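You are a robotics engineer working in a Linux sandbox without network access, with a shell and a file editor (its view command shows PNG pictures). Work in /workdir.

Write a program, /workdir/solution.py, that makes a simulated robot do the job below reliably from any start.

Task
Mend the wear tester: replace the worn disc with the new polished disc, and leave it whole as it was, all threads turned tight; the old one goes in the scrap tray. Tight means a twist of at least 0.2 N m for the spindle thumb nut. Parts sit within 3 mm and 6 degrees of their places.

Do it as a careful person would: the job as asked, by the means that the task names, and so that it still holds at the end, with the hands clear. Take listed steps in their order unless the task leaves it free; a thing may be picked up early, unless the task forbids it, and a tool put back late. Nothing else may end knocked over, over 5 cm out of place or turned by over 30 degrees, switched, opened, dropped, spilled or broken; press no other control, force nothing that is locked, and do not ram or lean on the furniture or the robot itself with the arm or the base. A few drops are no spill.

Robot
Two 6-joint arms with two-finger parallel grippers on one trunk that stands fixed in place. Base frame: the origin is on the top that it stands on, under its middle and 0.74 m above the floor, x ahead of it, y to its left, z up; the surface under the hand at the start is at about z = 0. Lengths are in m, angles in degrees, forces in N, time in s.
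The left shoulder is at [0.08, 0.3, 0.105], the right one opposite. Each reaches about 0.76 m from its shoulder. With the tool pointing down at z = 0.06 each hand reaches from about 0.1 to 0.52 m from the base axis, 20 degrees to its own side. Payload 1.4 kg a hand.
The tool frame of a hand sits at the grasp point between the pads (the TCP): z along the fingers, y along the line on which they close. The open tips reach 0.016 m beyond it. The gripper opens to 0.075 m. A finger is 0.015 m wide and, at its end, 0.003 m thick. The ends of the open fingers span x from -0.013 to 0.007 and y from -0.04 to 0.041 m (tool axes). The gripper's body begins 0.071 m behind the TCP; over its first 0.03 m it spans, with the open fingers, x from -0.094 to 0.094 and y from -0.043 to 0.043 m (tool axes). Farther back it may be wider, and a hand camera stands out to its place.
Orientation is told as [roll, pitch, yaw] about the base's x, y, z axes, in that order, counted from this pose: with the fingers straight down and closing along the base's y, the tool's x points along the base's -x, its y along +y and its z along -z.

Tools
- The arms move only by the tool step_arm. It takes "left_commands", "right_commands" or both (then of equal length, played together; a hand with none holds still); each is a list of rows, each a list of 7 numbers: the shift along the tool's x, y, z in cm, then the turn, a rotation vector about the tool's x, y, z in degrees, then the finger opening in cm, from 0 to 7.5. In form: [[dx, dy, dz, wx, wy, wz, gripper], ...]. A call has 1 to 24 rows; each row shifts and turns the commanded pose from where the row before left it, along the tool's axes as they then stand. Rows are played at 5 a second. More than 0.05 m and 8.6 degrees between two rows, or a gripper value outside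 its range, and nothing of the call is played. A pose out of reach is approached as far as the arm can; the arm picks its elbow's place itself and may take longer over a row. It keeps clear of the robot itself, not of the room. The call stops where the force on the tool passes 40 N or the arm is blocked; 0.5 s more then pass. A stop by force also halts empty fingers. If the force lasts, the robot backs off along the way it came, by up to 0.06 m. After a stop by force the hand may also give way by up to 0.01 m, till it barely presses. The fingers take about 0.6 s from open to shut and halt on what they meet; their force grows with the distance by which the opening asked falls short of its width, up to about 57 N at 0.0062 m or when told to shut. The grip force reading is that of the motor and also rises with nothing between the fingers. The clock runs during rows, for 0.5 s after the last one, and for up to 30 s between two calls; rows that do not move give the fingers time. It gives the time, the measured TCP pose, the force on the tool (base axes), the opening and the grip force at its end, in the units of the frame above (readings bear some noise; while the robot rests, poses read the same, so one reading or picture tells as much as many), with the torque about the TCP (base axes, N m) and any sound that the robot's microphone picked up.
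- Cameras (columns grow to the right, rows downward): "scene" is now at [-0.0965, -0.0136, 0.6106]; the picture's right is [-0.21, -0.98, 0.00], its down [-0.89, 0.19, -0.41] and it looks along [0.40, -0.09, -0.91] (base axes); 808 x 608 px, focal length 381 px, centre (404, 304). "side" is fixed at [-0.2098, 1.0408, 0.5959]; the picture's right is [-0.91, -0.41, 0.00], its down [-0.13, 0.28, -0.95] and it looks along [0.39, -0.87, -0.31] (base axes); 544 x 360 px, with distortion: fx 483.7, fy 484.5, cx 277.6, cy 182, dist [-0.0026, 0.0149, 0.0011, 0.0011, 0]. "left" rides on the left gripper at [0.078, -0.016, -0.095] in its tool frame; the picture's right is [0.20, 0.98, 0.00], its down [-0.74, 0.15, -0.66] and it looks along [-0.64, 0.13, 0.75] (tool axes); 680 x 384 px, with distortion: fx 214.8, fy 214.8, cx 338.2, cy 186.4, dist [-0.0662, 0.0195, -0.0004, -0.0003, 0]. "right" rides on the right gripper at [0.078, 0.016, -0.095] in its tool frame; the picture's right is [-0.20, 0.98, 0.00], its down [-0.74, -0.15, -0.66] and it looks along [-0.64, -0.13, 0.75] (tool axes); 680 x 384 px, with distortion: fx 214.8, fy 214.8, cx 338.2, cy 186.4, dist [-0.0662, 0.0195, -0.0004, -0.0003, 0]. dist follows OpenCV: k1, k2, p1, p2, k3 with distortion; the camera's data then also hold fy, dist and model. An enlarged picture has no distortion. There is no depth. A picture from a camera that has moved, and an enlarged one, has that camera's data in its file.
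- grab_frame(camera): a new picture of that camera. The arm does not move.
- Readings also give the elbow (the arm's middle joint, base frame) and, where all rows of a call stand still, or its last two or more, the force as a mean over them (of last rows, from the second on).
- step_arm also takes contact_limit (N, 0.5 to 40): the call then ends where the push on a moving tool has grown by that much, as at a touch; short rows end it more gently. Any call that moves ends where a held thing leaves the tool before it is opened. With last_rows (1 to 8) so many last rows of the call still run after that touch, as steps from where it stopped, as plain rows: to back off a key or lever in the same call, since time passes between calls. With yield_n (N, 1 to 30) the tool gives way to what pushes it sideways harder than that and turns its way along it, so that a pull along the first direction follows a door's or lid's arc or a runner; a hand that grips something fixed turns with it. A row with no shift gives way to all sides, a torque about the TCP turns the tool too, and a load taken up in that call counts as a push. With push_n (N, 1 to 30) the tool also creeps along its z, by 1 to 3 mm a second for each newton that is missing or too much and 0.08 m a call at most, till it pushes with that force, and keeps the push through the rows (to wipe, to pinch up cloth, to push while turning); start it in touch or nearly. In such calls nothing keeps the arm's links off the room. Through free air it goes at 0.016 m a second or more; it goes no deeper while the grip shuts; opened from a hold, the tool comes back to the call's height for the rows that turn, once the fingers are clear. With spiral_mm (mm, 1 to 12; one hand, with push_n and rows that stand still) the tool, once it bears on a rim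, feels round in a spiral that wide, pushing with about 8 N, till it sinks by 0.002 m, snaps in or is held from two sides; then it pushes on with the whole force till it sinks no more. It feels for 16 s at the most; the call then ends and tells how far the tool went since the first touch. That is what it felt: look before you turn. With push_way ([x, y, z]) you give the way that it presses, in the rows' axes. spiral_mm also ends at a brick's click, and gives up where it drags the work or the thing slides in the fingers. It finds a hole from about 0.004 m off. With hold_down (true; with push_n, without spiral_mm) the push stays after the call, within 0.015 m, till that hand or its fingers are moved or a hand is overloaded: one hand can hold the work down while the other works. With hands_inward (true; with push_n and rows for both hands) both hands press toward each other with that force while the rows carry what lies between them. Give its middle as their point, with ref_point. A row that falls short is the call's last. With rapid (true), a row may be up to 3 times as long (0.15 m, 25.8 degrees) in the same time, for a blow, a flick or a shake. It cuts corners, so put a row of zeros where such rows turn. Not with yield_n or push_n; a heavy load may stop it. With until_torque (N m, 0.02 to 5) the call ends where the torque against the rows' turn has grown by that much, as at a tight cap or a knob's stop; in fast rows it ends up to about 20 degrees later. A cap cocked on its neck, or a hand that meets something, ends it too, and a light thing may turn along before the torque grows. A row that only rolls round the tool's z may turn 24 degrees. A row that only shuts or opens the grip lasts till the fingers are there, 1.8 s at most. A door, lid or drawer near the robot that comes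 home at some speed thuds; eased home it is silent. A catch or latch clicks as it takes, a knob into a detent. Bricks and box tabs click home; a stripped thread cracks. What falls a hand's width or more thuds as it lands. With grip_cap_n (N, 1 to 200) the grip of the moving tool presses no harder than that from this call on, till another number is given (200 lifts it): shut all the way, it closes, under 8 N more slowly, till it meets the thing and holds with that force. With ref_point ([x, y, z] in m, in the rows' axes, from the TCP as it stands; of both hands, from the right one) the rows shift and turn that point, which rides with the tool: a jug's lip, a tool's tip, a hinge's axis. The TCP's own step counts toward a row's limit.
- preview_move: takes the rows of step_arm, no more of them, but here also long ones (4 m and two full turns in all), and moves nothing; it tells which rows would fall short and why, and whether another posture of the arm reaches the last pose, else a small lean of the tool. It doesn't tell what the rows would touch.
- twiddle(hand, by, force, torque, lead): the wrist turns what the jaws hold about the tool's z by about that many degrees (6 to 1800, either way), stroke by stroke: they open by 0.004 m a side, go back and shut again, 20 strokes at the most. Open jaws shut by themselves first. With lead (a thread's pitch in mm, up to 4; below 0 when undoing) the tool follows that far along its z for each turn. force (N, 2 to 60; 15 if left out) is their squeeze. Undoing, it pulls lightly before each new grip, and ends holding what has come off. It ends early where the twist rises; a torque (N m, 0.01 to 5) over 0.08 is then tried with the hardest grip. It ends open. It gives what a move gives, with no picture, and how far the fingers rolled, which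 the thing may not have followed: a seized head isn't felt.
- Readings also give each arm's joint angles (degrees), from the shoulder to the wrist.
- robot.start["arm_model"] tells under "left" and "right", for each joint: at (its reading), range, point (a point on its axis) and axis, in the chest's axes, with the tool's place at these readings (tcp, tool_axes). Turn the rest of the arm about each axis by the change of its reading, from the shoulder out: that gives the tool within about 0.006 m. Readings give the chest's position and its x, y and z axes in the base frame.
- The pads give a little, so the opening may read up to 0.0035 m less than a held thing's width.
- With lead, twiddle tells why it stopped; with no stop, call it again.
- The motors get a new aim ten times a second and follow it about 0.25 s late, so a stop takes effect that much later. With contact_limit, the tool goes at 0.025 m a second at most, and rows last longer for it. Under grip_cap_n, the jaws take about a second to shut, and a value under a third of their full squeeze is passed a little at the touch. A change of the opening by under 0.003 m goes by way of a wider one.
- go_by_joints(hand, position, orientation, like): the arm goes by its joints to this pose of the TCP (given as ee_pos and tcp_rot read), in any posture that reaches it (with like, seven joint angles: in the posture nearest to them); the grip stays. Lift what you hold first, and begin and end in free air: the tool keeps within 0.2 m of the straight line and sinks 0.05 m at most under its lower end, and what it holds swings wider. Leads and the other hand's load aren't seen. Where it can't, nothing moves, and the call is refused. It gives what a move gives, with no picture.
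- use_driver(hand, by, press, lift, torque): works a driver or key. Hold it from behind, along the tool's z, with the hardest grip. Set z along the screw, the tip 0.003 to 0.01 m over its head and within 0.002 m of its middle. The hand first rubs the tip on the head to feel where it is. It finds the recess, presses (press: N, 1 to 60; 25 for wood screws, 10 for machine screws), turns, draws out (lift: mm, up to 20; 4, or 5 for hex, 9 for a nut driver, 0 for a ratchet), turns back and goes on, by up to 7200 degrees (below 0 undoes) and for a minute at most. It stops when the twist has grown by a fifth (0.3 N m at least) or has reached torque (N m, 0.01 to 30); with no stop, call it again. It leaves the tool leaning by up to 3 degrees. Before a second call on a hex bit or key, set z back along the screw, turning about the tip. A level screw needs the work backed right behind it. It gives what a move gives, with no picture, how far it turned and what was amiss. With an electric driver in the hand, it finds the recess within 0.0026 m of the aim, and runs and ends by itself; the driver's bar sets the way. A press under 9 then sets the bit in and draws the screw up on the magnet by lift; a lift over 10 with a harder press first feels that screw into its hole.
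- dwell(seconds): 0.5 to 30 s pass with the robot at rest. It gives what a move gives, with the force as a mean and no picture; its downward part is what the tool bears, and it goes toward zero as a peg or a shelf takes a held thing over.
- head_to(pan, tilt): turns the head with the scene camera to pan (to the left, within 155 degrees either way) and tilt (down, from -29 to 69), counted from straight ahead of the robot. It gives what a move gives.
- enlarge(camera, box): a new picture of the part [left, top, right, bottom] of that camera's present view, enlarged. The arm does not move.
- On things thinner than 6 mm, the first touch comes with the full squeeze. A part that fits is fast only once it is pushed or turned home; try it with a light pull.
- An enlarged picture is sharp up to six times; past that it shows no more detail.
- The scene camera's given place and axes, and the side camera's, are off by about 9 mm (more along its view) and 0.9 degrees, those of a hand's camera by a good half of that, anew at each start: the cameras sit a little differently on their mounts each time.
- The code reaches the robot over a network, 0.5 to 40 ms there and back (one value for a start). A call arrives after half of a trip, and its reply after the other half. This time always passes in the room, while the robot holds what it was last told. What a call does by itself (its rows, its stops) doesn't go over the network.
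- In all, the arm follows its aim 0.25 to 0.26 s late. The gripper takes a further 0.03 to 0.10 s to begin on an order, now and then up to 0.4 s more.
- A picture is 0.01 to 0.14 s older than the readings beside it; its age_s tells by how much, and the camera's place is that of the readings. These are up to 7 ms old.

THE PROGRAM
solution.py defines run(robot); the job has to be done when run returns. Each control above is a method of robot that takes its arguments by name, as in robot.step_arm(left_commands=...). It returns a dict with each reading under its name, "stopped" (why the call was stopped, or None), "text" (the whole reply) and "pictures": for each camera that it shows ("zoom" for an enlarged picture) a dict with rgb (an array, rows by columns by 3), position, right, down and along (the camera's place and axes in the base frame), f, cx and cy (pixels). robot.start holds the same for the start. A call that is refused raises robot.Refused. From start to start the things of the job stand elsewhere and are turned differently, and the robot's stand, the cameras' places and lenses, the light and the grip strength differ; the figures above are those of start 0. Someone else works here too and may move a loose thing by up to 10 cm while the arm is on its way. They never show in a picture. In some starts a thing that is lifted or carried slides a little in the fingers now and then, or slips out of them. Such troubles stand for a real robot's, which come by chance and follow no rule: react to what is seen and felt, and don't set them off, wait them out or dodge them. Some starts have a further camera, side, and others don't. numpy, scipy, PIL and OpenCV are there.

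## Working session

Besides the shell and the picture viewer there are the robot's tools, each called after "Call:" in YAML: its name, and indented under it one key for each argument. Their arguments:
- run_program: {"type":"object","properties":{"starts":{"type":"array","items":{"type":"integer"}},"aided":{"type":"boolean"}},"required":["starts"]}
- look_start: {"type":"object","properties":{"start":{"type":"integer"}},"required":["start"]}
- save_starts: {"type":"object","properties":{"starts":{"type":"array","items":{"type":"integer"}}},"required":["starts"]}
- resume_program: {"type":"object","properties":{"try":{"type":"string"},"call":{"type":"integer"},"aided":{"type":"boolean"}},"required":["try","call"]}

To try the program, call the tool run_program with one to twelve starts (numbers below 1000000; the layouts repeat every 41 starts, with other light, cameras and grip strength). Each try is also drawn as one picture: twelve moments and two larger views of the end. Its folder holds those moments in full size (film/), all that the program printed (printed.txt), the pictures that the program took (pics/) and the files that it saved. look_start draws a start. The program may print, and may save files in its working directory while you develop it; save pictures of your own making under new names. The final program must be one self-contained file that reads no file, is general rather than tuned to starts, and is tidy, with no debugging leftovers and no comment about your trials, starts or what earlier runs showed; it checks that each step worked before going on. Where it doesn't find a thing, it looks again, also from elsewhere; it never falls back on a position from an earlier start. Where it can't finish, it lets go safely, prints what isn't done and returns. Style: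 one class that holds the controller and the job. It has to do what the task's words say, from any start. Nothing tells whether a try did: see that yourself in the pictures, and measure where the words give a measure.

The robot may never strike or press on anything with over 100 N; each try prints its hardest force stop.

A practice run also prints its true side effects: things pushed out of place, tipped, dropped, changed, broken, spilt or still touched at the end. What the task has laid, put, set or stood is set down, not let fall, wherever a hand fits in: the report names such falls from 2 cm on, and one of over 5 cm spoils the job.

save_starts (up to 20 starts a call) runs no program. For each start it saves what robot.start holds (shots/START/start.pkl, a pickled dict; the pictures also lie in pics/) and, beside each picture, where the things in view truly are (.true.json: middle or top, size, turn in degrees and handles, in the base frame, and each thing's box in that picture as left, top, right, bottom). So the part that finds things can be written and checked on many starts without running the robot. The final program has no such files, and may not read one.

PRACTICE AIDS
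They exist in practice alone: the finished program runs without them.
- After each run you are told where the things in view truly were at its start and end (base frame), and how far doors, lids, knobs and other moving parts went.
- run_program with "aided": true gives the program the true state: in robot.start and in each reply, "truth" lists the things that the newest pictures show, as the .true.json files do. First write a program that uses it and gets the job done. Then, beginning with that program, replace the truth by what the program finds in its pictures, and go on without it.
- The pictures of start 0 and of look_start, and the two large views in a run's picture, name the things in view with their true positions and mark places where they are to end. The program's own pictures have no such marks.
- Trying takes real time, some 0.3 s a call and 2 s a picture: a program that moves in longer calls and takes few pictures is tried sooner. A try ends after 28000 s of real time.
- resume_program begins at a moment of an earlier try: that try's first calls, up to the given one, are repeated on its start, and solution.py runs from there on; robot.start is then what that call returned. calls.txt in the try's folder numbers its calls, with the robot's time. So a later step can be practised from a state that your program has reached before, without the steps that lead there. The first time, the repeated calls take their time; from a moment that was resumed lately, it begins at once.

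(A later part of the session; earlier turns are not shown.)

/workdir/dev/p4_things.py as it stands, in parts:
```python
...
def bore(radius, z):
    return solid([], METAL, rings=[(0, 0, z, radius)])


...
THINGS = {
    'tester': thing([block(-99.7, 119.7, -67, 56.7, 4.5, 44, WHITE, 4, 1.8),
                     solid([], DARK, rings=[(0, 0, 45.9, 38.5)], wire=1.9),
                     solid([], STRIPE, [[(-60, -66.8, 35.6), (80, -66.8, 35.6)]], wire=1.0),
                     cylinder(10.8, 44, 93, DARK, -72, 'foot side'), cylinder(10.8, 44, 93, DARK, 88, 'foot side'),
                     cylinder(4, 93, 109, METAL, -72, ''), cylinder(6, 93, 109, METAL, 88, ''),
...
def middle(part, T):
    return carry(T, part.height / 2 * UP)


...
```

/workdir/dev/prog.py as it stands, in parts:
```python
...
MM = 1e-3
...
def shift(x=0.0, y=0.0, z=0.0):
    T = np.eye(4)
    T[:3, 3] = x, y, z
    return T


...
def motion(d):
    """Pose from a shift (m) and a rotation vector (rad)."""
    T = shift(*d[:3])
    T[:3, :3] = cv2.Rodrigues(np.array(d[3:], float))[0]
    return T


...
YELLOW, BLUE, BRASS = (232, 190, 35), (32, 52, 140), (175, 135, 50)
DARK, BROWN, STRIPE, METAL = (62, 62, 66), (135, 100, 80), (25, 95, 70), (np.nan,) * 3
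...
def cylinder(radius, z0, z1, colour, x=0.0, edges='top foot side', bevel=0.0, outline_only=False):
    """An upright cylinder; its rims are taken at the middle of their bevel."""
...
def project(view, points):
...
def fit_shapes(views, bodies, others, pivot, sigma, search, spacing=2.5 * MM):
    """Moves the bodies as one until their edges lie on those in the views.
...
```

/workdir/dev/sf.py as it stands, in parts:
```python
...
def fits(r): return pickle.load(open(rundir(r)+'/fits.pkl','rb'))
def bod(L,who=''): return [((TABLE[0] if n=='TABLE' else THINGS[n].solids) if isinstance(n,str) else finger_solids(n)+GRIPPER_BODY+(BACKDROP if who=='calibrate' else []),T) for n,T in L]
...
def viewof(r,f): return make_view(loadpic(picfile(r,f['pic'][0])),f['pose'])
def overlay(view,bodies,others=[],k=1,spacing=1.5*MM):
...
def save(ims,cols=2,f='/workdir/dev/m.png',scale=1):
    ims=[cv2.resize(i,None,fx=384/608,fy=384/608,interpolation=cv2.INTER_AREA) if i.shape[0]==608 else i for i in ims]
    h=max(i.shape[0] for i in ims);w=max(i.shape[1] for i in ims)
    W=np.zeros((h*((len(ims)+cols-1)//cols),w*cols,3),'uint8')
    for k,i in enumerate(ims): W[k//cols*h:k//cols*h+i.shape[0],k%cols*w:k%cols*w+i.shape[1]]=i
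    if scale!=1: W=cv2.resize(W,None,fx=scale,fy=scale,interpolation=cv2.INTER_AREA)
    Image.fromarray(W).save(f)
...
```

View /workdir/dev/m.png

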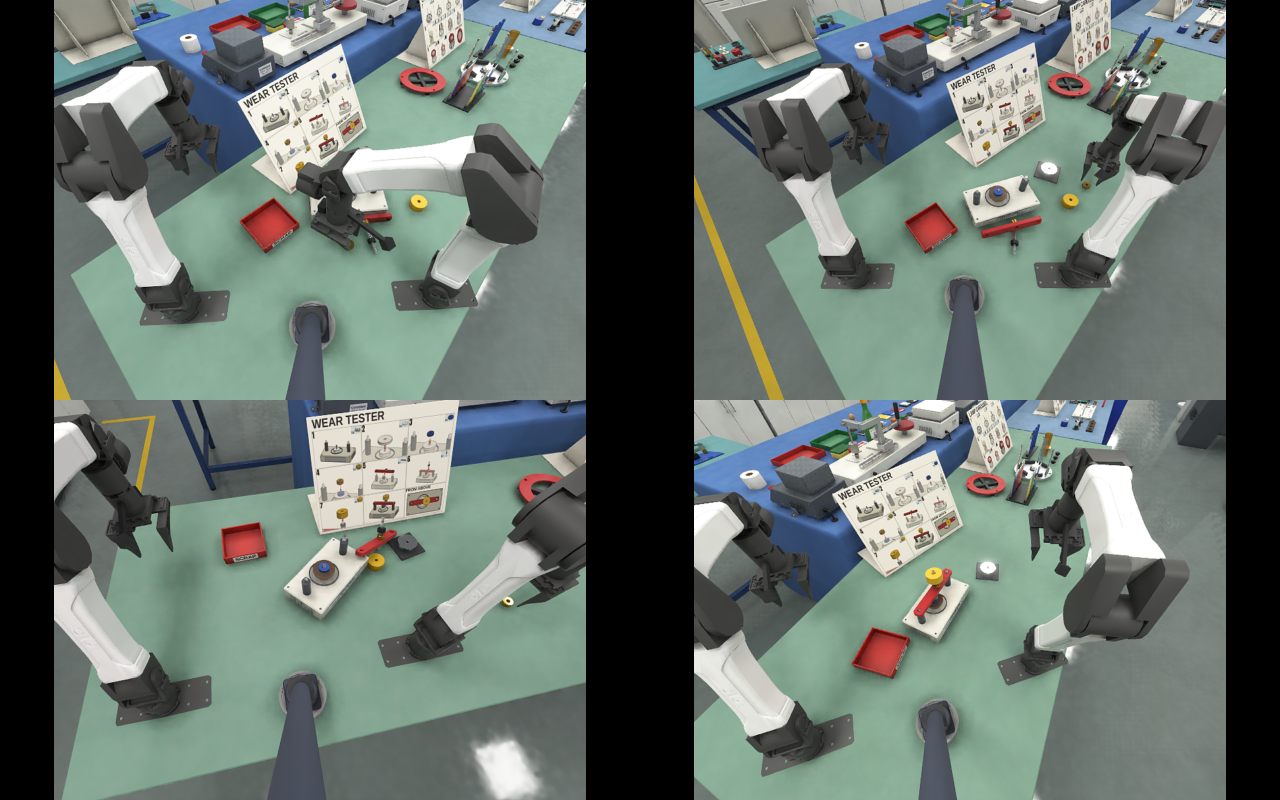

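```bash
cd /workdir/dev; cat > tx.py <<'E'
from sf import *
import itertools
r='022_start15'; F=fits(r); ims=[]
ks=(204,218,255,296,217,243)
for k in ks:
    f=F[k]; v=viewof(r,f); T=f['motion']@f['bodies'][0][1]; others=bod(f['others']); res=[]
    for rc,h,z0 in itertools.product((6.5,7,7.5,8),(4.3,5,6),(0,)):
        S=[cylinder(rc,0,h,METAL,edges='foot side'),cylinder(12.9,h,15,BRASS),bore(4.5,15),bore(4.3,0)]
        g=fit_shapes([v],[(S,T)],others,shift(*middle(THINGS['nut'],T)),np.array([.004]*3+[.03]*3),0.003,1*MM)
        res.append((round(g.merit,2),round(g.share,2),g.count,rc,h,S,g.motion@T))
    res.sort(key=lambda x:-x[0]); print(k,[x[:5] for x in res[:4]])
    im=overlay(v,[(res[0][5],res[0][6])],others,k=2,spacing=1*MM); c=(project(v,middle(THINGS['nut'],T))*2).astype(int); c=np.clip(c,200,[1360-200,768-200])
    ims.append(im[c[1]-200:c[1]+200,c[0]-200:c[0]+200])
save(ims,3)
E
rm -f m.png; python3 tx.py
```

```text
204 [(np.float64(0.34), np.float64(0.75), 163, 8, 4.3), (np.float64(0.32), np.float64(0.77), 163, 7.5, 4.3), (np.float64(0.32), np.float64(0.68), 149, 8, 5), (np.float64(0.3), np.float64(0.68), 147, 7.5, 5)]
218 [(np.float64(0.28), np.float64(0.75), 127, 7.5, 4.3), (np.float64(0.27), np.float64(0.77), 115, 6.5, 4.3), (np.float64(0.27), np.float64(0.75), 127, 8, 4.3), (np.float64(0.26), np.float64(0.75), 112, 7, 4.3)]
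255 [(np.float64(0.26), np.float64(0.68), 126, 6.5, 5), (np.float64(0.25), np.float64(0.62), 117, 7, 5), (np.float64(0.25), np.float64(0.6), 115, 7.5, 5), (np.float64(0.25), np.float64(0.59), 116, 8, 5)]
296 [(np.float64(0.29), np.float64(0.77), 150, 6.5, 4.3), (np.float64(0.28), np.float64(0.77), 151, 7, 4.3), (np.float64(0.27), np.float64(0.72), 139, 6.5, 5), (np.float64(0.26), np.float64(0.69), 136, 7, 5)]
217 [(np.float64(0.35), np.float64(0.67), 131, 7.5, 4.3), (np.float64(0.35), np.float64(0.69), 137, 8, 4.3), (np.float64(0.33), np.float64(0.63), 121, 6.5, 4.3), (np.float64(0.33), np.float64(0.65), 126, 7, 4.3)]
243 [(np.float64(0.29), np.float64(0.63), 93, 6.5, 5), (np.float64(0.29), np.float64(0.63), 93, 7, 5), (np.float64(0.29), np.float64(0.63), 93, 7.5, 5), (np.float64(0.29), np.float64(0.63), 93, 8, 5)]
```

View /workdir/dev/m.png

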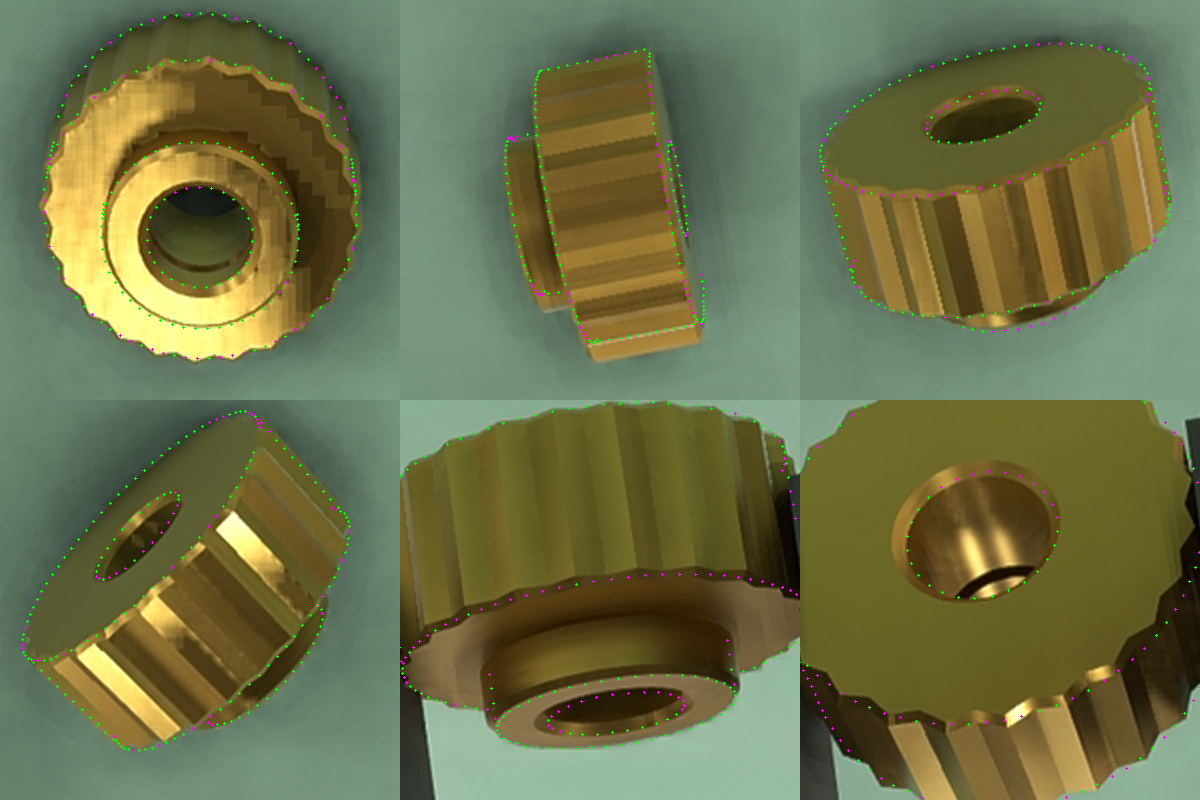

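```bash
cd /workdir; wc -l dev/p*.py dev/hook.py; cat dev/build.sh; cat dev/p1_math.py dev/p2_shapes.py
```

```text
    96 dev/p1_math.py
    81 dev/p2_shapes.py
   224 dev/p3_vision.py
   199 dev/p4_things.py
    59 dev/p5_arms.py
   109 dev/p6_table.py
   946 dev/p7_job.py
  1714 dev/prog.py
   137 dev/hook.py
  3565 total
#!/bin/bash
# build.sh            -> solution.py with the dev hook; build.sh final -> without; extra args: python lines appended
cd /workdir/dev; cat p1_math.py p2_shapes.py p3_vision.py p4_things.py p5_arms.py p6_table.py p7_job.py > /workdir/dev/prog.py
if [ "$1" = final ]; then cp prog.py ../solution.py; else cat prog.py hook.py > ../solution.py; for l in "$@"; do echo "$l" >> ../solution.py; done; fi
python3 -m py_compile ../solution.py
from functools import lru_cache
from types import SimpleNamespace as NS

import cv2
import numpy as np
from scipy.ndimage import distance_transform_edt, gaussian_filter1d, maximum_filter
from scipy.spatial import ConvexHull
from scipy.spatial.transform import Rotation

MM = 1e-3
DEG = np.pi / 180
UP = np.array([0.0, 0.0, 1.0])
FINGERS_DOWN = np.diag([-1.0, 1.0, -1.0, 1.0])


# ---------------------------------------------------------------- poses (4 x 4 matrices)

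def shift(x=0.0, y=0.0, z=0.0):
    T = np.eye(4)
    T[:3, 3] = x, y, z
    return T


def turn(x=0.0, y=0.0, z=0.0):
    """Pose from a rotation vector in degrees."""
    return motion([0, 0, 0, x * DEG, y * DEG, z * DEG])


def motion(d):
    """Pose from a shift (m) and a rotation vector (rad)."""
    T = shift(*d[:3])
    T[:3, :3] = cv2.Rodrigues(np.array(d[3:], float))[0]
    return T


def rotvec(T):
    return Rotation.from_matrix(T[:3, :3]).as_rotvec()


def inv(T):
    out = np.eye(4)
    out[:3, :3] = T[:3, :3].T
    out[:3, 3] = -T[:3, :3].T @ T[:3, 3]
    return out


def carry(T, points):
    return np.asarray(points) @ T[:3, :3].T + T[:3, 3]


def at(T, position):
    """The orientation of T at another position."""
    out = T.copy()
    out[:3, 3] = position
    return out


def raised(T, height):
    return shift(z=height) @ T


def unit(v):
    return v / np.maximum(np.linalg.norm(v, axis=-1, keepdims=True), 1e-12)


def wrap(angle, period=360.0):
    return (angle + period / 2) % period - period / 2


def yaw_of(T):
    return np.arctan2(T[1, 0], T[0, 0]) / DEG


def tilt_of(T):
    return np.arccos(np.clip(T[2, 2], -1, 1)) / DEG


def upright(T, height):
    """T stood upright at this height."""
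    return shift(T[0, 3], T[1, 3], height) @ turn(z=yaw_of(T))


def difference(A, B):
    """The shift and rotation vector, in base axes, that lead from B to A."""
    return np.r_[A[:3, 3] - B[:3, 3], rotvec(A @ inv(B))]


def nudged(T, d):
    return at(motion(d) @ T, T[:3, 3] + d[:3])


def blend(A, B, s):
    """The pose a share s of the way from A to B."""
    T = A @ motion(np.r_[0, 0, 0, s * rotvec(inv(A) @ B)])
    return at(T, A[:3, 3] + s * (B[:3, 3] - A[:3, 3]))


# ---------------------------------------------------------------- shapes (given in mm)

GREEN, WHITE, RED, PALE = (135, 170, 145), (230, 226, 216), (200, 38, 46), (160, 170, 160)
YELLOW, BLUE, BRASS = (232, 190, 35), (32, 52, 140), (175, 135, 50)
DARK, BROWN, STRIPE, METAL = (62, 62, 66), (135, 100, 80), (25, 95, 70), (np.nan,) * 3


def solid(corners, colour, lines=(), rings=(), barrel=None, wire=0.0, outline_only=False):
    """A convex body and those of its edges that are looked for. With no corners it is a mere
    mark, or a wire of the given radius."""
    corners = np.array(corners, float).reshape(-1, 3) * MM
    planes = np.unique(ConvexHull(corners).equations.round(7), axis=0) if len(corners) else None
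    return NS(corners=corners, planes=planes, colour=np.array(colour, float), wire=wire * MM,
              outline_only=outline_only, lines=[np.array(line, float) * MM for line in lines],
              rings=[np.array(ring, float) * MM for ring in rings],
              barrel=None if barrel is None else np.array(barrel, float) * MM)


def cylinder(radius, z0, z1, colour, x=0.0, edges='top foot side', bevel=0.0, outline_only=False):
    """An upright cylinder; its rims are taken at the middle of their bevel."""
    rim, foot, top = radius - bevel / 2, z0 + bevel / 2, z1 - bevel / 2
    corners = [(x + rim * np.cos(a), rim * np.sin(a), z) for a in np.arange(32) * np.pi / 16 for z in (foot, top)]
    rings = [(x, 0, z, rim) for name, z in (('foot', foot), ('top', top)) if name in edges]
    barrel = (x, radius, radius, z0 + bevel, z1 - bevel) if 'side' in edges else None
    return solid(corners, colour, rings=rings, barrel=barrel, outline_only=outline_only)


def cone(r0, z0, r1, z1, colour):
    """An upright cone from radius r0 at z0 to a blunt tip of radius r1 at z1."""
    corners = [(r * np.cos(a), r * np.sin(a), z) for a in np.arange(16) * np.pi / 8 for r, z in ((r0, z0), (r1, z1))]
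    return solid(corners, colour, rings=[(0, 0, z1, r1)], barrel=(0, r0, r1, z0, z1))


def block(x0, x1, y0, y1, z0, z1, colour, corner=0.0, bevel=0.0, edges=True):
    """An upright box whose upright edges are cut by corner and whose level ones by bevel."""
    levels = [(z0, bevel), (z0 + bevel, 0), (z1 - bevel, 0), (z1, bevel)] if bevel else [(z0, 0), (z1, 0)]
    lines = []
    for z, inset in levels:
        lines += [[(x0 + corner, y, z), (x1 - corner, y, z)] for y in (y0 + inset, y1 - inset)]
        lines += [[(x, y0 + corner, z), (x, y1 - corner, z)] for x in (x0 + inset, x1 - inset)]
    return solid(lines, colour, lines if edges else (), outline_only=bevel > 0)


def hexagon(across, z0, z1, colour):
    """An upright six-sided prism with two flats facing along y."""
    rim = [(across / 3 ** 0.5 * np.cos(a), across / 3 ** 0.5 * np.sin(a)) for a in np.arange(7) * np.pi / 3]
    lines = [[(*a, z), (*b, z)] for a, b in zip(rim, rim[1:]) for z in (z0, z1)]
    return solid(lines, colour, lines + [[(*a, z0), (*a, z1)] for a in rim[1:]], outline_only=True)


def corners_of(bodies):
    return np.vstack([carry(T, solid.corners) for solids, T in bodies for solid in solids])


def surface_points(solids, spacing):
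    """Points spread over the faces of the solids."""
    clouds = []
    for corners in (s.corners for s in solids if len(s.corners)):
        for a, b, c in corners[ConvexHull(corners).simplices]:
            n = int(max(np.linalg.norm(b - a), np.linalg.norm(c - a), np.linalg.norm(c - b)) / spacing) + 1
            u, v = np.triu_indices(n + 1)
            clouds.append(a + np.outer(u / n, b - a) + np.outer(1 - v / n, c - a))
    points = np.vstack(clouds)
    return points[np.unique((points / spacing).round(), axis=0, return_index=True)[1]]


def distance_to_bodies(points, bodies):
    """Each point's distance to the nearest solid (a lower bound, negative inside)."""
    nearest = np.full(len(points), np.inf)
    for solids, T in bodies:
        local = carry(inv(T), points)
        for solid in solids:
            if solid.planes is not None:
                nearest = np.minimum(nearest, (solid.planes[:, :3] @ local.T + solid.planes[:, 3:]).max(0))
    return nearest


def distance_to_segment(points, a, b):
    s = np.clip((points - a) @ (b - a) / max((b - a) @ (b - a), 1e-9), 0, 1)
    return np.linalg.norm(points - a - np.outer(s, b - a), axis=1)
```

```bash
cd /workdir; cat dev/p3_vision.py
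```

```text
# ---------------------------------------------------------------- fitting shapes to pictures

def make_view(picture, pose=None):
    """A picture with its lens; pose is the camera's (x right, y down, z along the view)."""
    if pose is None:
        axes = np.array([picture['right'], picture['down'], picture['along']]).T
        pose = shift(*picture['position'])
        pose[:3, :3] = Rotation.from_matrix(axes).as_matrix()
    rgb = np.asarray(picture['rgb'], np.float32)
    return NS(rgb=rgb, pose=pose, dist=picture.get('dist'), size=np.array(rgb.shape[1::-1]),
              f=np.array([picture['f'], picture.get('fy', picture['f'])]),
              c=np.array([picture['cx'], picture['cy']]) - 0.5)


def project(view, points):
    local = carry(inv(view.pose), points)
    xy = local[..., :2] / np.maximum(local[..., 2:], MM)
    if view.dist is not None:
        k1, k2, p1, p2, k3 = view.dist
        x, y = xy[..., 0], xy[..., 1]
        r2 = np.minimum(x * x + y * y, 6.0)
        gain = 1 + r2 * (k1 + r2 * (k2 + r2 * k3))
        xy = np.stack([x * gain + 2 * p1 * x * y + p2 * (r2 + 2 * x * x),
                       y * gain + 2 * p2 * x * y + p1 * (r2 + 2 * y * y)], -1)
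    return xy * view.f + view.c


def in_picture(view, pixels, margin=0.0):
    return np.all((pixels >= margin) & (pixels <= view.size - 1 - margin), -1)


def back_project(view, pixels, height):
    """Where the rays through these pixels meet a level plane."""
    xy = (np.asarray(pixels, float).reshape(-1, 2) - view.c) / view.f
    if view.dist is not None:
        xy = cv2.undistortPoints(xy[:, None], np.eye(3), np.array(view.dist, float))[:, 0]
    rays = np.c_[xy, np.ones(len(xy))] @ view.pose[:3, :3].T
    eye = view.pose[:3, 3]
    return eye + rays * ((height - eye[2]) / np.minimum(rays[:, 2], -1e-6))[:, None]


def sample(image, pixels):
    grid = np.asarray(pixels, np.float32).reshape(len(pixels), -1, 2)
    values = cv2.remap(image, grid, None, cv2.INTER_LINEAR, borderMode=cv2.BORDER_REPLICATE)
    return values.reshape(np.shape(pixels)[:-1] + image.shape[2:])


def cast(bodies, eye, points, grow=0.0):
    """For rays from the eye through the points: the first hit (1 = at the point) and its colour."""
    first = np.full(len(points), np.inf)
    colour = np.full((len(points), 3), np.nan)
    for solids, T in bodies:
        origin = carry(inv(T), eye)
        rays = carry(inv(T), points) - origin
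        for solid in solids:
            if solid.planes is None:
                continue
            slope = rays @ solid.planes[:, :3].T
            outside = solid.planes[:, :3] @ origin + solid.planes[:, 3] - grow
            t = -outside / np.where(np.abs(slope) < 1e-12, 1e-12, slope)
            entries = np.where(slope < 0, t, -np.inf)
            enter, leave = entries.max(1), np.where(slope < 0, np.inf, t).min(1)
            hit = (enter < leave) & (enter > 0) & (enter < first)
            facing_up = solid.planes[entries[hit].argmax(1), :3] @ T[2, :3]
            first[hit] = enter[hit]
            colour[hit] = np.outer(0.75 + 0.25 * np.maximum(facing_up, 0), solid.colour)
    return first, colour


def contours(bodies, eye, spacing):
    """Points and tangents along the bodies' edges and silhouettes, and each point's solid."""
    points, tangents, owners = [], [], []
    for solids, T in bodies:
        origin = carry(inv(T), eye)
        for solid in solids:
            lines, curves = list(solid.lines), []
            if solid.barrel is not None:
                x, r0, r1, z0, z1 = solid.barrel
                away = origin[:2] - (x, 0)
                radius = r0 + (r1 - r0) * (origin[2] - z0) / (z1 - z0)
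                spread = np.arccos(np.clip(radius / max(np.linalg.norm(away), 1e-9), -1, 1))
                for a in np.arctan2(away[1], away[0]) + np.array([spread, -spread]):
                    lines.append(np.array([(x + r * np.cos(a), r * np.sin(a), z) for r, z in ((r0, z0), (r1, z1))]))
            for a, b in lines:
                n = max(int(np.linalg.norm(b - a) / spacing + 0.37), 1)
                curves.append((a + np.outer((np.arange(n) + 0.75) / (n + 0.5), b - a), np.tile(unit(b - a), (n, 1))))
            for x, y, z, radius in solid.rings:
                n = max(int(2 * np.pi * radius / spacing + 0.37), 12)
                cos, sin = np.cos(np.arange(n) * 2 * np.pi / n), np.sin(np.arange(n) * 2 * np.pi / n)
                curves.append((np.c_[x + radius * cos, y + radius * sin, np.full(n, z)], np.c_[-sin, cos, 0 * cos]))
            for curve, tangent in curves:
                for side in (1, -1) if solid.wire else (1,):
                    outward = unit(np.cross(side * tangent, curve - origin))
                    points.append(carry(T, curve + solid.wire * outward))
                    tangents.append(side * tangent @ T[:3, :3].T)
                    owners += [solid] * len(curve)
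    return np.vstack(points), np.vstack(tangents), owners


def visible_edges(view, bodies, others, spacing):
    """Edge points of the bodies that this view shows, with the change of colour across each."""
    eye, scene = view.pose[:3, 3], bodies + others
    points, tangents, owners = contours(bodies, eye, spacing)
    ahead = (points - eye) @ view.pose[:3, 2] > 0.02
    index = np.flatnonzero(ahead & in_picture(view, project(view, points), 3))
    wire = np.array([owners[i].wire for i in index])
    clearance = (cast(scene, eye, points[index], -0.35 * MM)[0] - 1) * np.linalg.norm(points[index] - eye, axis=1)
    index = index[clearance > -2 * wire]
    points, across = points[index], unit(np.cross(tangents[index], points[index] - eye))
    pixels = project(view, points)
    along = unit(project(view, points + 0.1 * MM * tangents[index]) - pixels)
    normal = np.c_[-along[:, 1], along[:, 0]]
    normal *= np.sign(np.sum(normal * (project(view, points + MM * across) - pixels), 1))[:, None]
    (far_a, colour_a), (far_b, colour_b) = (cast(scene, eye, points + side * 0.8 * MM * across) for side in (-1, 1))
    far_a, far_b = ((far - 1) * np.linalg.norm(points - eye, axis=1) for far in (far_a, far_b))
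    keep = np.minimum(far_a, far_b) > -9 * MM
    for k, i in enumerate(index):
        if owners[i].wire:
            colour_a[k] = owners[i].colour
        elif owners[i].planes is None:
            colour_a[k] = np.nan
        elif owners[i].outline_only:
            keep[k] &= np.ptp(np.nan_to_num(unit(np.array([colour_a[k], colour_b[k]]))), axis=0).max() > 1e-6
    change = colour_b - colour_a
    keep &= ~(np.linalg.norm(change, axis=1) < 12)
    return NS(index=index[keep], points=points[keep], pixels=pixels[keep], normal=normal[keep],
              along=along[keep], change=unit(change[keep]))


def edge_strength(gradient, change):
    """How well colour gradients (edge, place, rgb) match the expected changes; 0 to 1."""
    size = np.linalg.norm(gradient, axis=-1)
    signed = np.sum(gradient * change[:, None], -1)
    signed = np.where(signed > 0.45 * size, signed, 0.0)
    strength = np.where(np.isnan(change[:, :1]), 0.6 * size, signed)
    return strength / (strength + 12.0)


def match_edges(view, edges, reach):
    """Pixel offset along each normal to the best picture edge, and that edge's strength."""
    steps = np.arange(-reach - 3, reach + 3.01, 0.5)
    line = edges.pixels[:, None] + steps[:, None] * edges.normal[:, None]
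    profile = sum(sample(view.rgb, line + k * edges.along[:, None]) for k in (-1.5, 0, 1.5)) / 3
    strength = edge_strength(2 * gaussian_filter1d(profile, 1.6, axis=1, order=1), edges.change)
    left, mid, right = strength[:, :-2], strength[:, 1:-1], strength[:, 2:]
    peaks = (mid > left) & (mid >= right) & (mid > 0.17) & (np.abs(steps[1:-1]) <= reach)
    merit = peaks * mid * np.exp(-0.5 * (steps[1:-1] / (0.7 * reach)) ** 2)
    rows, best = np.arange(len(merit)), merit.argmax(1)
    a, b, c = left[rows, best], mid[rows, best], right[rows, best]
    fine = np.clip(0.25 * (a - c) / np.minimum(a - 2 * b + c, -1e-9), -0.25, 0.25)
    return steps[1:-1][best] + fine, np.where(merit[rows, best] > 0, b, 0.0)


def likely_shifts(view, edges, reach, count):
    """The picture shifts, up to reach pixels, at which the expected edges show best."""
    pick = np.linspace(0, len(edges.pixels) - 1, min(len(edges.pixels), 260)).astype(int)
    step = max(reach / 16, 1.0)
    soft = cv2.GaussianBlur(view.rgb, (0, 0), step)
    span = np.arange(-reach, reach + 0.01, step)
    grid = np.stack(np.meshgrid(span, span), -1).reshape(-1, 2)
    spots, reach_out = edges.pixels[pick, None] + grid, step * edges.normal[pick, None]
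    gradient = (sample(soft, spots + reach_out) - sample(soft, spots - reach_out)) / 2
    score = edge_strength(gradient, edges.change[pick]).mean(0).reshape(len(span), -1)
    peaks = np.flatnonzero((score == maximum_filter(score, 5)) & (score > 0.75 * score.max()))
    return grid[peaks[np.argsort(-score.ravel()[peaks])][:count]]


def pixel_jacobian(view, points, pivot):
    """Pixels per small motion of the points, the motion given in the pivot's frame."""
    base = project(view, points)
    moved = [carry(pivot @ motion(1e-5 * e) @ inv(pivot), points) for e in np.eye(6)]
    return np.stack([(project(view, m) - base) / 1e-5 for m in moved], -1)


def fit_shapes(views, bodies, others, pivot, sigma, search, spacing=2.5 * MM):
    """Moves the bodies as one until their edges lie on those in the views.

    sigma is the expected error (3 shifts, 3 turns in the pivot's frame) and search the farthest
    that an edge may be off (m). Gives the motion, the share of edges found and their number.
    """
    prior = np.diag(1 / np.square(sigma))

    def moved(d):
        D = pivot @ motion(d) @ inv(pivot)
        return D, [(solids, D @ T) for solids, T in bodies]

    def refine(d, reaches):
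        for reach in reaches:
            D, now = moved(d)
            rows, offsets, strengths = [np.zeros((0, 6))], [[]], [[]]
            for view in views:
                edges = visible_edges(view, now, others, spacing)
                if len(edges.points):
                    scale = max(view.f[0] / np.median(np.linalg.norm(edges.points - view.pose[:3, 3], axis=1))
                                * 0.55 * MM, 1.0)
                    offset, strength = match_edges(view, edges, reach * scale)
                    J = pixel_jacobian(view, edges.points, at(pivot, carry(D, pivot[:3, 3])))
                    rows.append(np.einsum('ni,nij->nj', edges.normal, J) / np.sqrt(scale))
                    offsets.append(offset / np.sqrt(scale))
                    strengths.append(strength)
            J, offset, strength = np.vstack(rows), np.concatenate(offsets), np.concatenate(strengths)
            step = np.zeros(6)
            for width in np.array([1.6, 1.2, 0.9, 0.7, 0.7]) * reach:
                weight = strength * np.maximum(1 - ((offset - J @ step) / width) ** 2, 0) ** 2
                information = J.T @ (weight[:, None] * J) + prior
                step = np.linalg.solve(information, J.T @ (weight * offset) - prior @ d)
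            d = np.r_[d[:3] + step[:3], rotvec(motion(step) @ motion(d))]
        good = (strength > 0) & (np.abs(offset - J @ step) < 1.0)
        return NS(d=d, motion=moved(d)[0], count=int(good.sum()), share=good.sum() / max(len(good), 1),
                  merit=weight.sum() / (len(good) + 20), spread=np.sqrt(np.diag(np.linalg.inv(information))))

    view = views[0]
    edges = visible_edges(view, bodies, others, spacing)
    starts = [np.zeros(6)]
    if len(edges.points) >= 8:
        reach = search * view.f[0] / np.median(np.linalg.norm(edges.points - view.pose[:3, 3], axis=1))
        if reach > 4:
            J = pixel_jacobian(view, edges.points, pivot)
            gain = np.linalg.solve(np.einsum('nij,nik->jk', J, J) / len(J) + prior, J.mean(0).T)
            starts += [gain @ s for s in likely_shifts(view, edges, reach, 3) if np.abs(s).max() > 2]
    best = max((refine(d, (7, 5, 3.5)) for d in starts), key=lambda found: found.merit)
    return refine(best.d, (3, 2.5, 2))
```

```bash
cd /workdir; cat dev/p4_things.py
```

```text
@lru_cache
def finger_solids(gap):
    """Both fingers in the tool frame, with the outline that the hand's own camera sees."""
    tip_in, tip_out, tip_far = (6.9, 0, 16), (6.85, 3.16, 14.2), (-5.75, 0, 15.8)
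    bend, shoulder, root_far = (7.2, 7.6, -11.6), (7.2, 23.5, -49.6), (-49.4, 0, -44.5)
    middle = (-25.6, 0, -11.6)
    solids = []
    for side in (-1, 1):
        def place(*points):
            return [(x, side * (gap / MM / 2 + y), z) for x, y, z in points]
        solids += [solid(place(tip_in, tip_out, tip_far, bend, middle, (7.2, 0, -11.6), (-20, 7.6, -11.6)), DARK,
                         [place(tip_out, bend), place(tip_in, tip_far), place(tip_far, middle)]),
                   solid(place(bend, middle, (7.2, 0, -11.6), shoulder, root_far, (7.2, 0, -62), (7.2, 26, -62),
                               (-60, 0, -62), (-60, 22, -62)), DARK,
                         [place(bend, (7.2, 21.1, -43.9)), place(middle, (-42.3, 0, -34.6))])]
    return solids


GRIPPER_BODY = [block(-94, 8, -46, 46, -100, -67, DARK, edges=False), cylinder(32, -165, -100, DARK, -44, edges='')]
CAMERA_BODY = [block(8, 98, -40, 40, -125, -72, DARK, edges=False)]
BACKDROP = [block(-2000, 2000, -2000, 2000, 300, 320, PALE, edges=False),
            block(-400, -380, -2000, 2000, -2000, 300, PALE, edges=False)]
TABLE = ([block(-2000, 2000, -2000, 2000, -20, 0, GREEN, edges=False)], np.eye(4))
POLE = (np.zeros(3), 0.6 * UP, 0.05)
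FINGERTIP = np.array([1, 0, 16]) * MM
WIDE_OPEN, FINGER_ROOM = 75 * MM, 10 * MM
MOST_LAG = np.array([15 * MM] * 3 + [4 * DEG] * 3)


@lru_cache
def hand_cloud(gap):
    return np.vstack([surface_points(finger_solids(gap), 8 * MM), surface_points(GRIPPER_BODY + CAMERA_BODY, 0.02)])


def thing(solids, outline, height, colour, symmetry, width=0, tips=0, leans=()):
    """A thing with its origin on its foot. outline: (x0, x1, y0, y1) from above; symmetry: the turn
    that leaves it the same (0 if round). A part is gripped across its width with the fingertips
    at the height tips, the tool leaning by one of leans (the best first)."""
    return NS(solids=solids, outline=np.array(outline) * MM, height=height * MM, colour=colour,
              symmetry=symmetry, width=width * MM, tips=tips * MM, leans=leans)


def round_part(solids, radius, height, colour, tips, leans):
    return thing(solids, (-radius, radius) * 2, height, colour, 0, 2 * radius, tips, leans)


def bore(radius, z):
    return solid([], METAL, rings=[(0, 0, z, radius)])


# The tester's frame: origin on the table under the spindle, x along the bridge toward the pin.
THINGS = {
    'tester': thing([block(-99.7, 119.7, -67, 56.7, 4.5, 44, WHITE, 4, 1.8),
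                     solid([], DARK, rings=[(0, 0, 45.9, 38.5)], wire=1.9),
                     solid([], STRIPE, [[(-60, -66.8, 35.6), (80, -66.8, 35.6)]], wire=1.0),
                     cylinder(10.8, 44, 93, DARK, -72, 'foot side'), cylinder(10.8, 44, 93, DARK, 88, 'foot side'),
                     cylinder(4, 93, 109, METAL, -72, ''), cylinder(6, 93, 109, METAL, 88, ''),
                     cylinder(20, 44, 58, METAL, edges=''), cylinder(4, 58, 82, METAL, edges='')],
                    (-100, 120, -67, 57), 44, WHITE, 360),
    'stand': thing([block(-42, 42, -42, 42, 2.4, 4.5, DARK, 2, 0.7), cylinder(20, 4.5, 16, DARK, edges='')],
                   (-42, 42, -42, 42), 16, DARK, 90),
    'tray': thing([block(-59, 59, -59, 59, 0, 4, RED, edges=False)]
                  + [block(*wall, 0, 27.5, RED, 0.5, 0.8) for a, b in ((-60, -54), (54, 60))
                     for wall in ((a, b, -60, 60), (-60, 60, a, b))], (-60, 60, -60, 60), 28, RED, 90),
    'weight': round_part([cylinder(24, 0, 24, YELLOW, bevel=0.8)], 24, 24, YELLOW, 3, (20, 25, 30, 35)),
    'pin': thing([cone(4.9, 5, 0.8, 0, METAL), cylinder(4.9, 5, 58.6, METAL, edges=''), hexagon(21, 58.6, 69.8, DARK),
                  cylinder(3.9, 69.8, 100, METAL, edges='side'), cone(3.9, 100, 2.75, 102, METAL)],
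                 (-12, 12, -12, 12), 102, DARK, 60, 21, 54, (20, 25, 30, 15, 35)),
    'bridge': thing([block(-94, 94, -14, 14, 0.3, 11.8, RED, 7), cylinder(10.7, 11.8, 24, BRASS, 15, 'foot side')],
                    (-94, 94, -14, 14), 24, RED, 360, 28, 1.5, (0, 5, 10)),
    'nut': round_part([cylinder(9, 0, 4.3, BRASS, edges=''), cylinder(12.9, 4.3, 15, BRASS), bore(5, 15)],
                      13.3, 15, BRASS, 4.5, (0,)),
    'washer': round_part([cylinder(14, 0, 8, BLUE, bevel=0.6), bore(4.5, 8)], 14, 8, BLUE, 0.8, (0, 5, 10)),
    'worn disc': round_part([cylinder(29, 0, 8, METAL, bevel=0.8), bore(4.7, 8)], 29, 8, BROWN, -1,
                            (10, 17, 24, 30, 3)),
    'new disc': round_part([cylinder(29, 0.6, 8.2, METAL, bevel=0.8), bore(4.4, 8)], 29, 8, PALE, -3,
                           (8, 15, 0, 22, -10, -20, -30)),
}

# (part, what it sits on): x and z of its seat, and the height at which it comes free (mm).
SEATS = {('weight', 'pin'): (0, 70, 102), ('pin', 'bridge'): (15, -27, 24), ('bridge', 'tester'): (8, 93, 109),
         ('nut', 'tester'): (0, 74, 83.5), ('washer', 'tester'): (0, 66, 83.5), ('worn disc', 'tester'): (0, 58, 83.5),
         ('new disc', 'tester'): (0, 58, 83.5), ('new disc', 'stand'): (0, 16, 24), ('worn disc', 'tray'): (0, 4, 28)}
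AS_FOUND = {'weight': 'pin', 'pin': 'bridge', 'bridge': 'tester', 'nut': 'tester', 'washer': 'tester',
            'worn disc': 'tester', 'new disc': 'stand'}
STEPS = [('weight', 'table'), ('bridge', 'table'), ('nut', 'table'), ('washer', 'table'), ('worn disc', 'tray'),
         ('new disc', 'tester'), ('washer', 'tester'), ('nut', 'tester'), ('bridge', 'tester'), ('weight', 'pin')]
PITCH, THREAD, NUT_OPENING = 1.25 * MM, 8 * MM, 56 * MM
PRESS = 16 * MM  # the most that the aim leads a load that is set down; the joints give about 1 N a millimetre
TIGHT = 0.45  # N m as read, which includes the joints' friction
LEVELS = np.array([0, 4, 44, 58, 66, 105]) * MM  # of the faces on which a dropped part can come to rest
MOST_LEAN = 38  # beyond this the gripper's body meets the table
# The pin stays in the bridge's bush. How far its tip is under the bridge, by what bears the bridge:
BUSH = SEATS['pin', 'bridge'][0] * MM
PIN_DROP = {'tester': 27 * MM, 'table': 0.0, 'hand': 34.6 * MM}


def seat(name, support):
    x, z, _ = SEATS[name, support]
    return shift(x * MM, 0, z * MM)


def engagement(name, support):
    """How far a part has to rise to come free of its support."""
    _, z, free = SEATS.get((name, support), (0, 0, 0))
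    return (free - z) * MM


def grip_on(part, lean, tips):
    """The tool's pose in a part's frame, heading along its x, the lowest fingertip at the height tips."""
    T = turn(y=-lean) @ FINGERS_DOWN
    return at(T, (tips + 6 * MM * np.sin(abs(lean) * DEG)) * UP - T[:3, :3] @ FINGERTIP)


def centred(held, part, width):
    """A part's pose in the tool frame once the fingers have pushed it to their middle and squared it."""
    height = np.clip(carry(inv(held), [0, 0, 0])[2], 0, part.height) if width == part.width else part.height / 2
    axis = held[:3, 2] * ((1, 0, 1) if width == part.width else (0, 1, 0))
    X = motion([0, 0, 0, *np.cross(held[:3, 2], unit(axis))]) @ at(held, 0)
    if part.symmetry:
        X = X @ turn(z=-wrap(np.arctan2(X[1, 0], X[1, 1]) / DEG, min(part.symmetry, 180)))
    return at(X, carry(held, height * UP) * (1, 0, 1)) @ shift(z=-height)


def middle(part, T):
    return carry(T, part.height / 2 * UP)


def lowest(solids, T):
    return corners_of([(solids, T)])[:, 2].min()


def flipped(part, T):
    return T @ shift(z=part.height) @ turn(x=180)


def tipped(T, pivot, angle):
    """T turned about a point so that its z axis leans further from the vertical by this angle."""
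    hinge = unit(np.cross(UP, T[:3, 2]) + 1e-9 * T[:3, 1])
    return shift(*pivot) @ turn(*angle * hinge) @ shift(*-pivot) @ T


def bears(ground, centre, level):
    """Whether one of the ground bodies has a face at this level under the centre."""
    below, above = distance_to_bodies(np.array([[*centre[:2], level + z] for z in (-MM, 3 * MM)]), ground)
    return below < 5 * MM and abs(above - 3 * MM) < 1.5 * MM


def settled(part, T, ground):
    """The pose near T in which a thing stands or lies on a level face of the ground bodies, if there is one."""
    if tilt_of(T) > 90 and part is not THINGS['nut'] and not part.symmetry:
        T = flipped(part, T)
    off = wrap(tilt_of(T), 90)
    if abs(off) < 10:
        T = tipped(T, middle(part, T), -off)
    low = T[2, 3] if tilt_of(T) < 1 else lowest(part.solids, T)
    drops = [low - level for level in LEVELS if abs(low - level) < 10 * MM and bears(ground, middle(part, T), level)]
    return raised(T, -min(drops, key=abs, default=0.0))


def lies(part):
    """The ways in which a round part may lie, as poses about its middle."""
    ways = [turn()] + [turn(z=yaw) @ turn(y=25) for yaw in range(0, 360, 90)]
    ways += [turn(z=yaw) @ turn(y=90) for yaw in range(0, 180, 30)]
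    ways = [way @ shift(z=-part.height / 2) for way in ways]
    return ways + [flipped(part, way) for way in ways if part is THINGS['nut']]


def grips_around(part, T):
    """Tool poses that take a round part lying anyhow, across it or end to end, each with the width gripped."""
    waist = T @ shift(z=(9.6 * MM if part is THINGS['nut'] else part.height / 2))
    closings = [((waist @ turn(z=spin))[:3, 1], part.width) for spin in range(0, 360, 15)]
    closings += [(sign * T[:3, 2], part.height) for sign in (1, -1)]
    for y, width in closings:
        if abs(y[2]) < 0.45:
            straight = shift(*waist[:3, 3])
            z = unit(y * y[2] - UP)
            straight[:3, :3] = np.transpose([np.cross(y, z), y, z])
            for lean in np.linspace(-MOST_LEAN, MOST_LEAN, 9):
                tool = straight @ turn(y=lean) @ shift(z=-7 * MM)
                tips = min(lowest([solid], tool) for solid in finger_solids(width)[::2])
                yield raised(tool, max(lowest(part.solids, T) + MM - tips, 0)), width


def resting_grip(part, held):
    """How to set down a part that has the pose held in the tool frame: upright if the tool can lean that far,
    else on its side. Gives the tool's pose over the spot, and the part's tilt then."""
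    if held[2, 2] > 0 and part is not THINGS['nut'] and not part.symmetry:
        held = flipped(part, held)
    tool = inv(held)
    over = 180 - tilt_of(tool)
    tilt = next(over - lean for rest in (0, 90, 180) for lean in [np.clip(over - rest, -MOST_LEAN, MOST_LEAN)]
                if abs(over - lean - rest) < 18)
    if tilt < 1:
        return tool, 0.0
    tool = tipped(tool, np.zeros(3), tilt)
    return shift(*-middle(part, tool @ held)[:2], -lowest(part.solids, tool @ held)) @ tool, tilt
```

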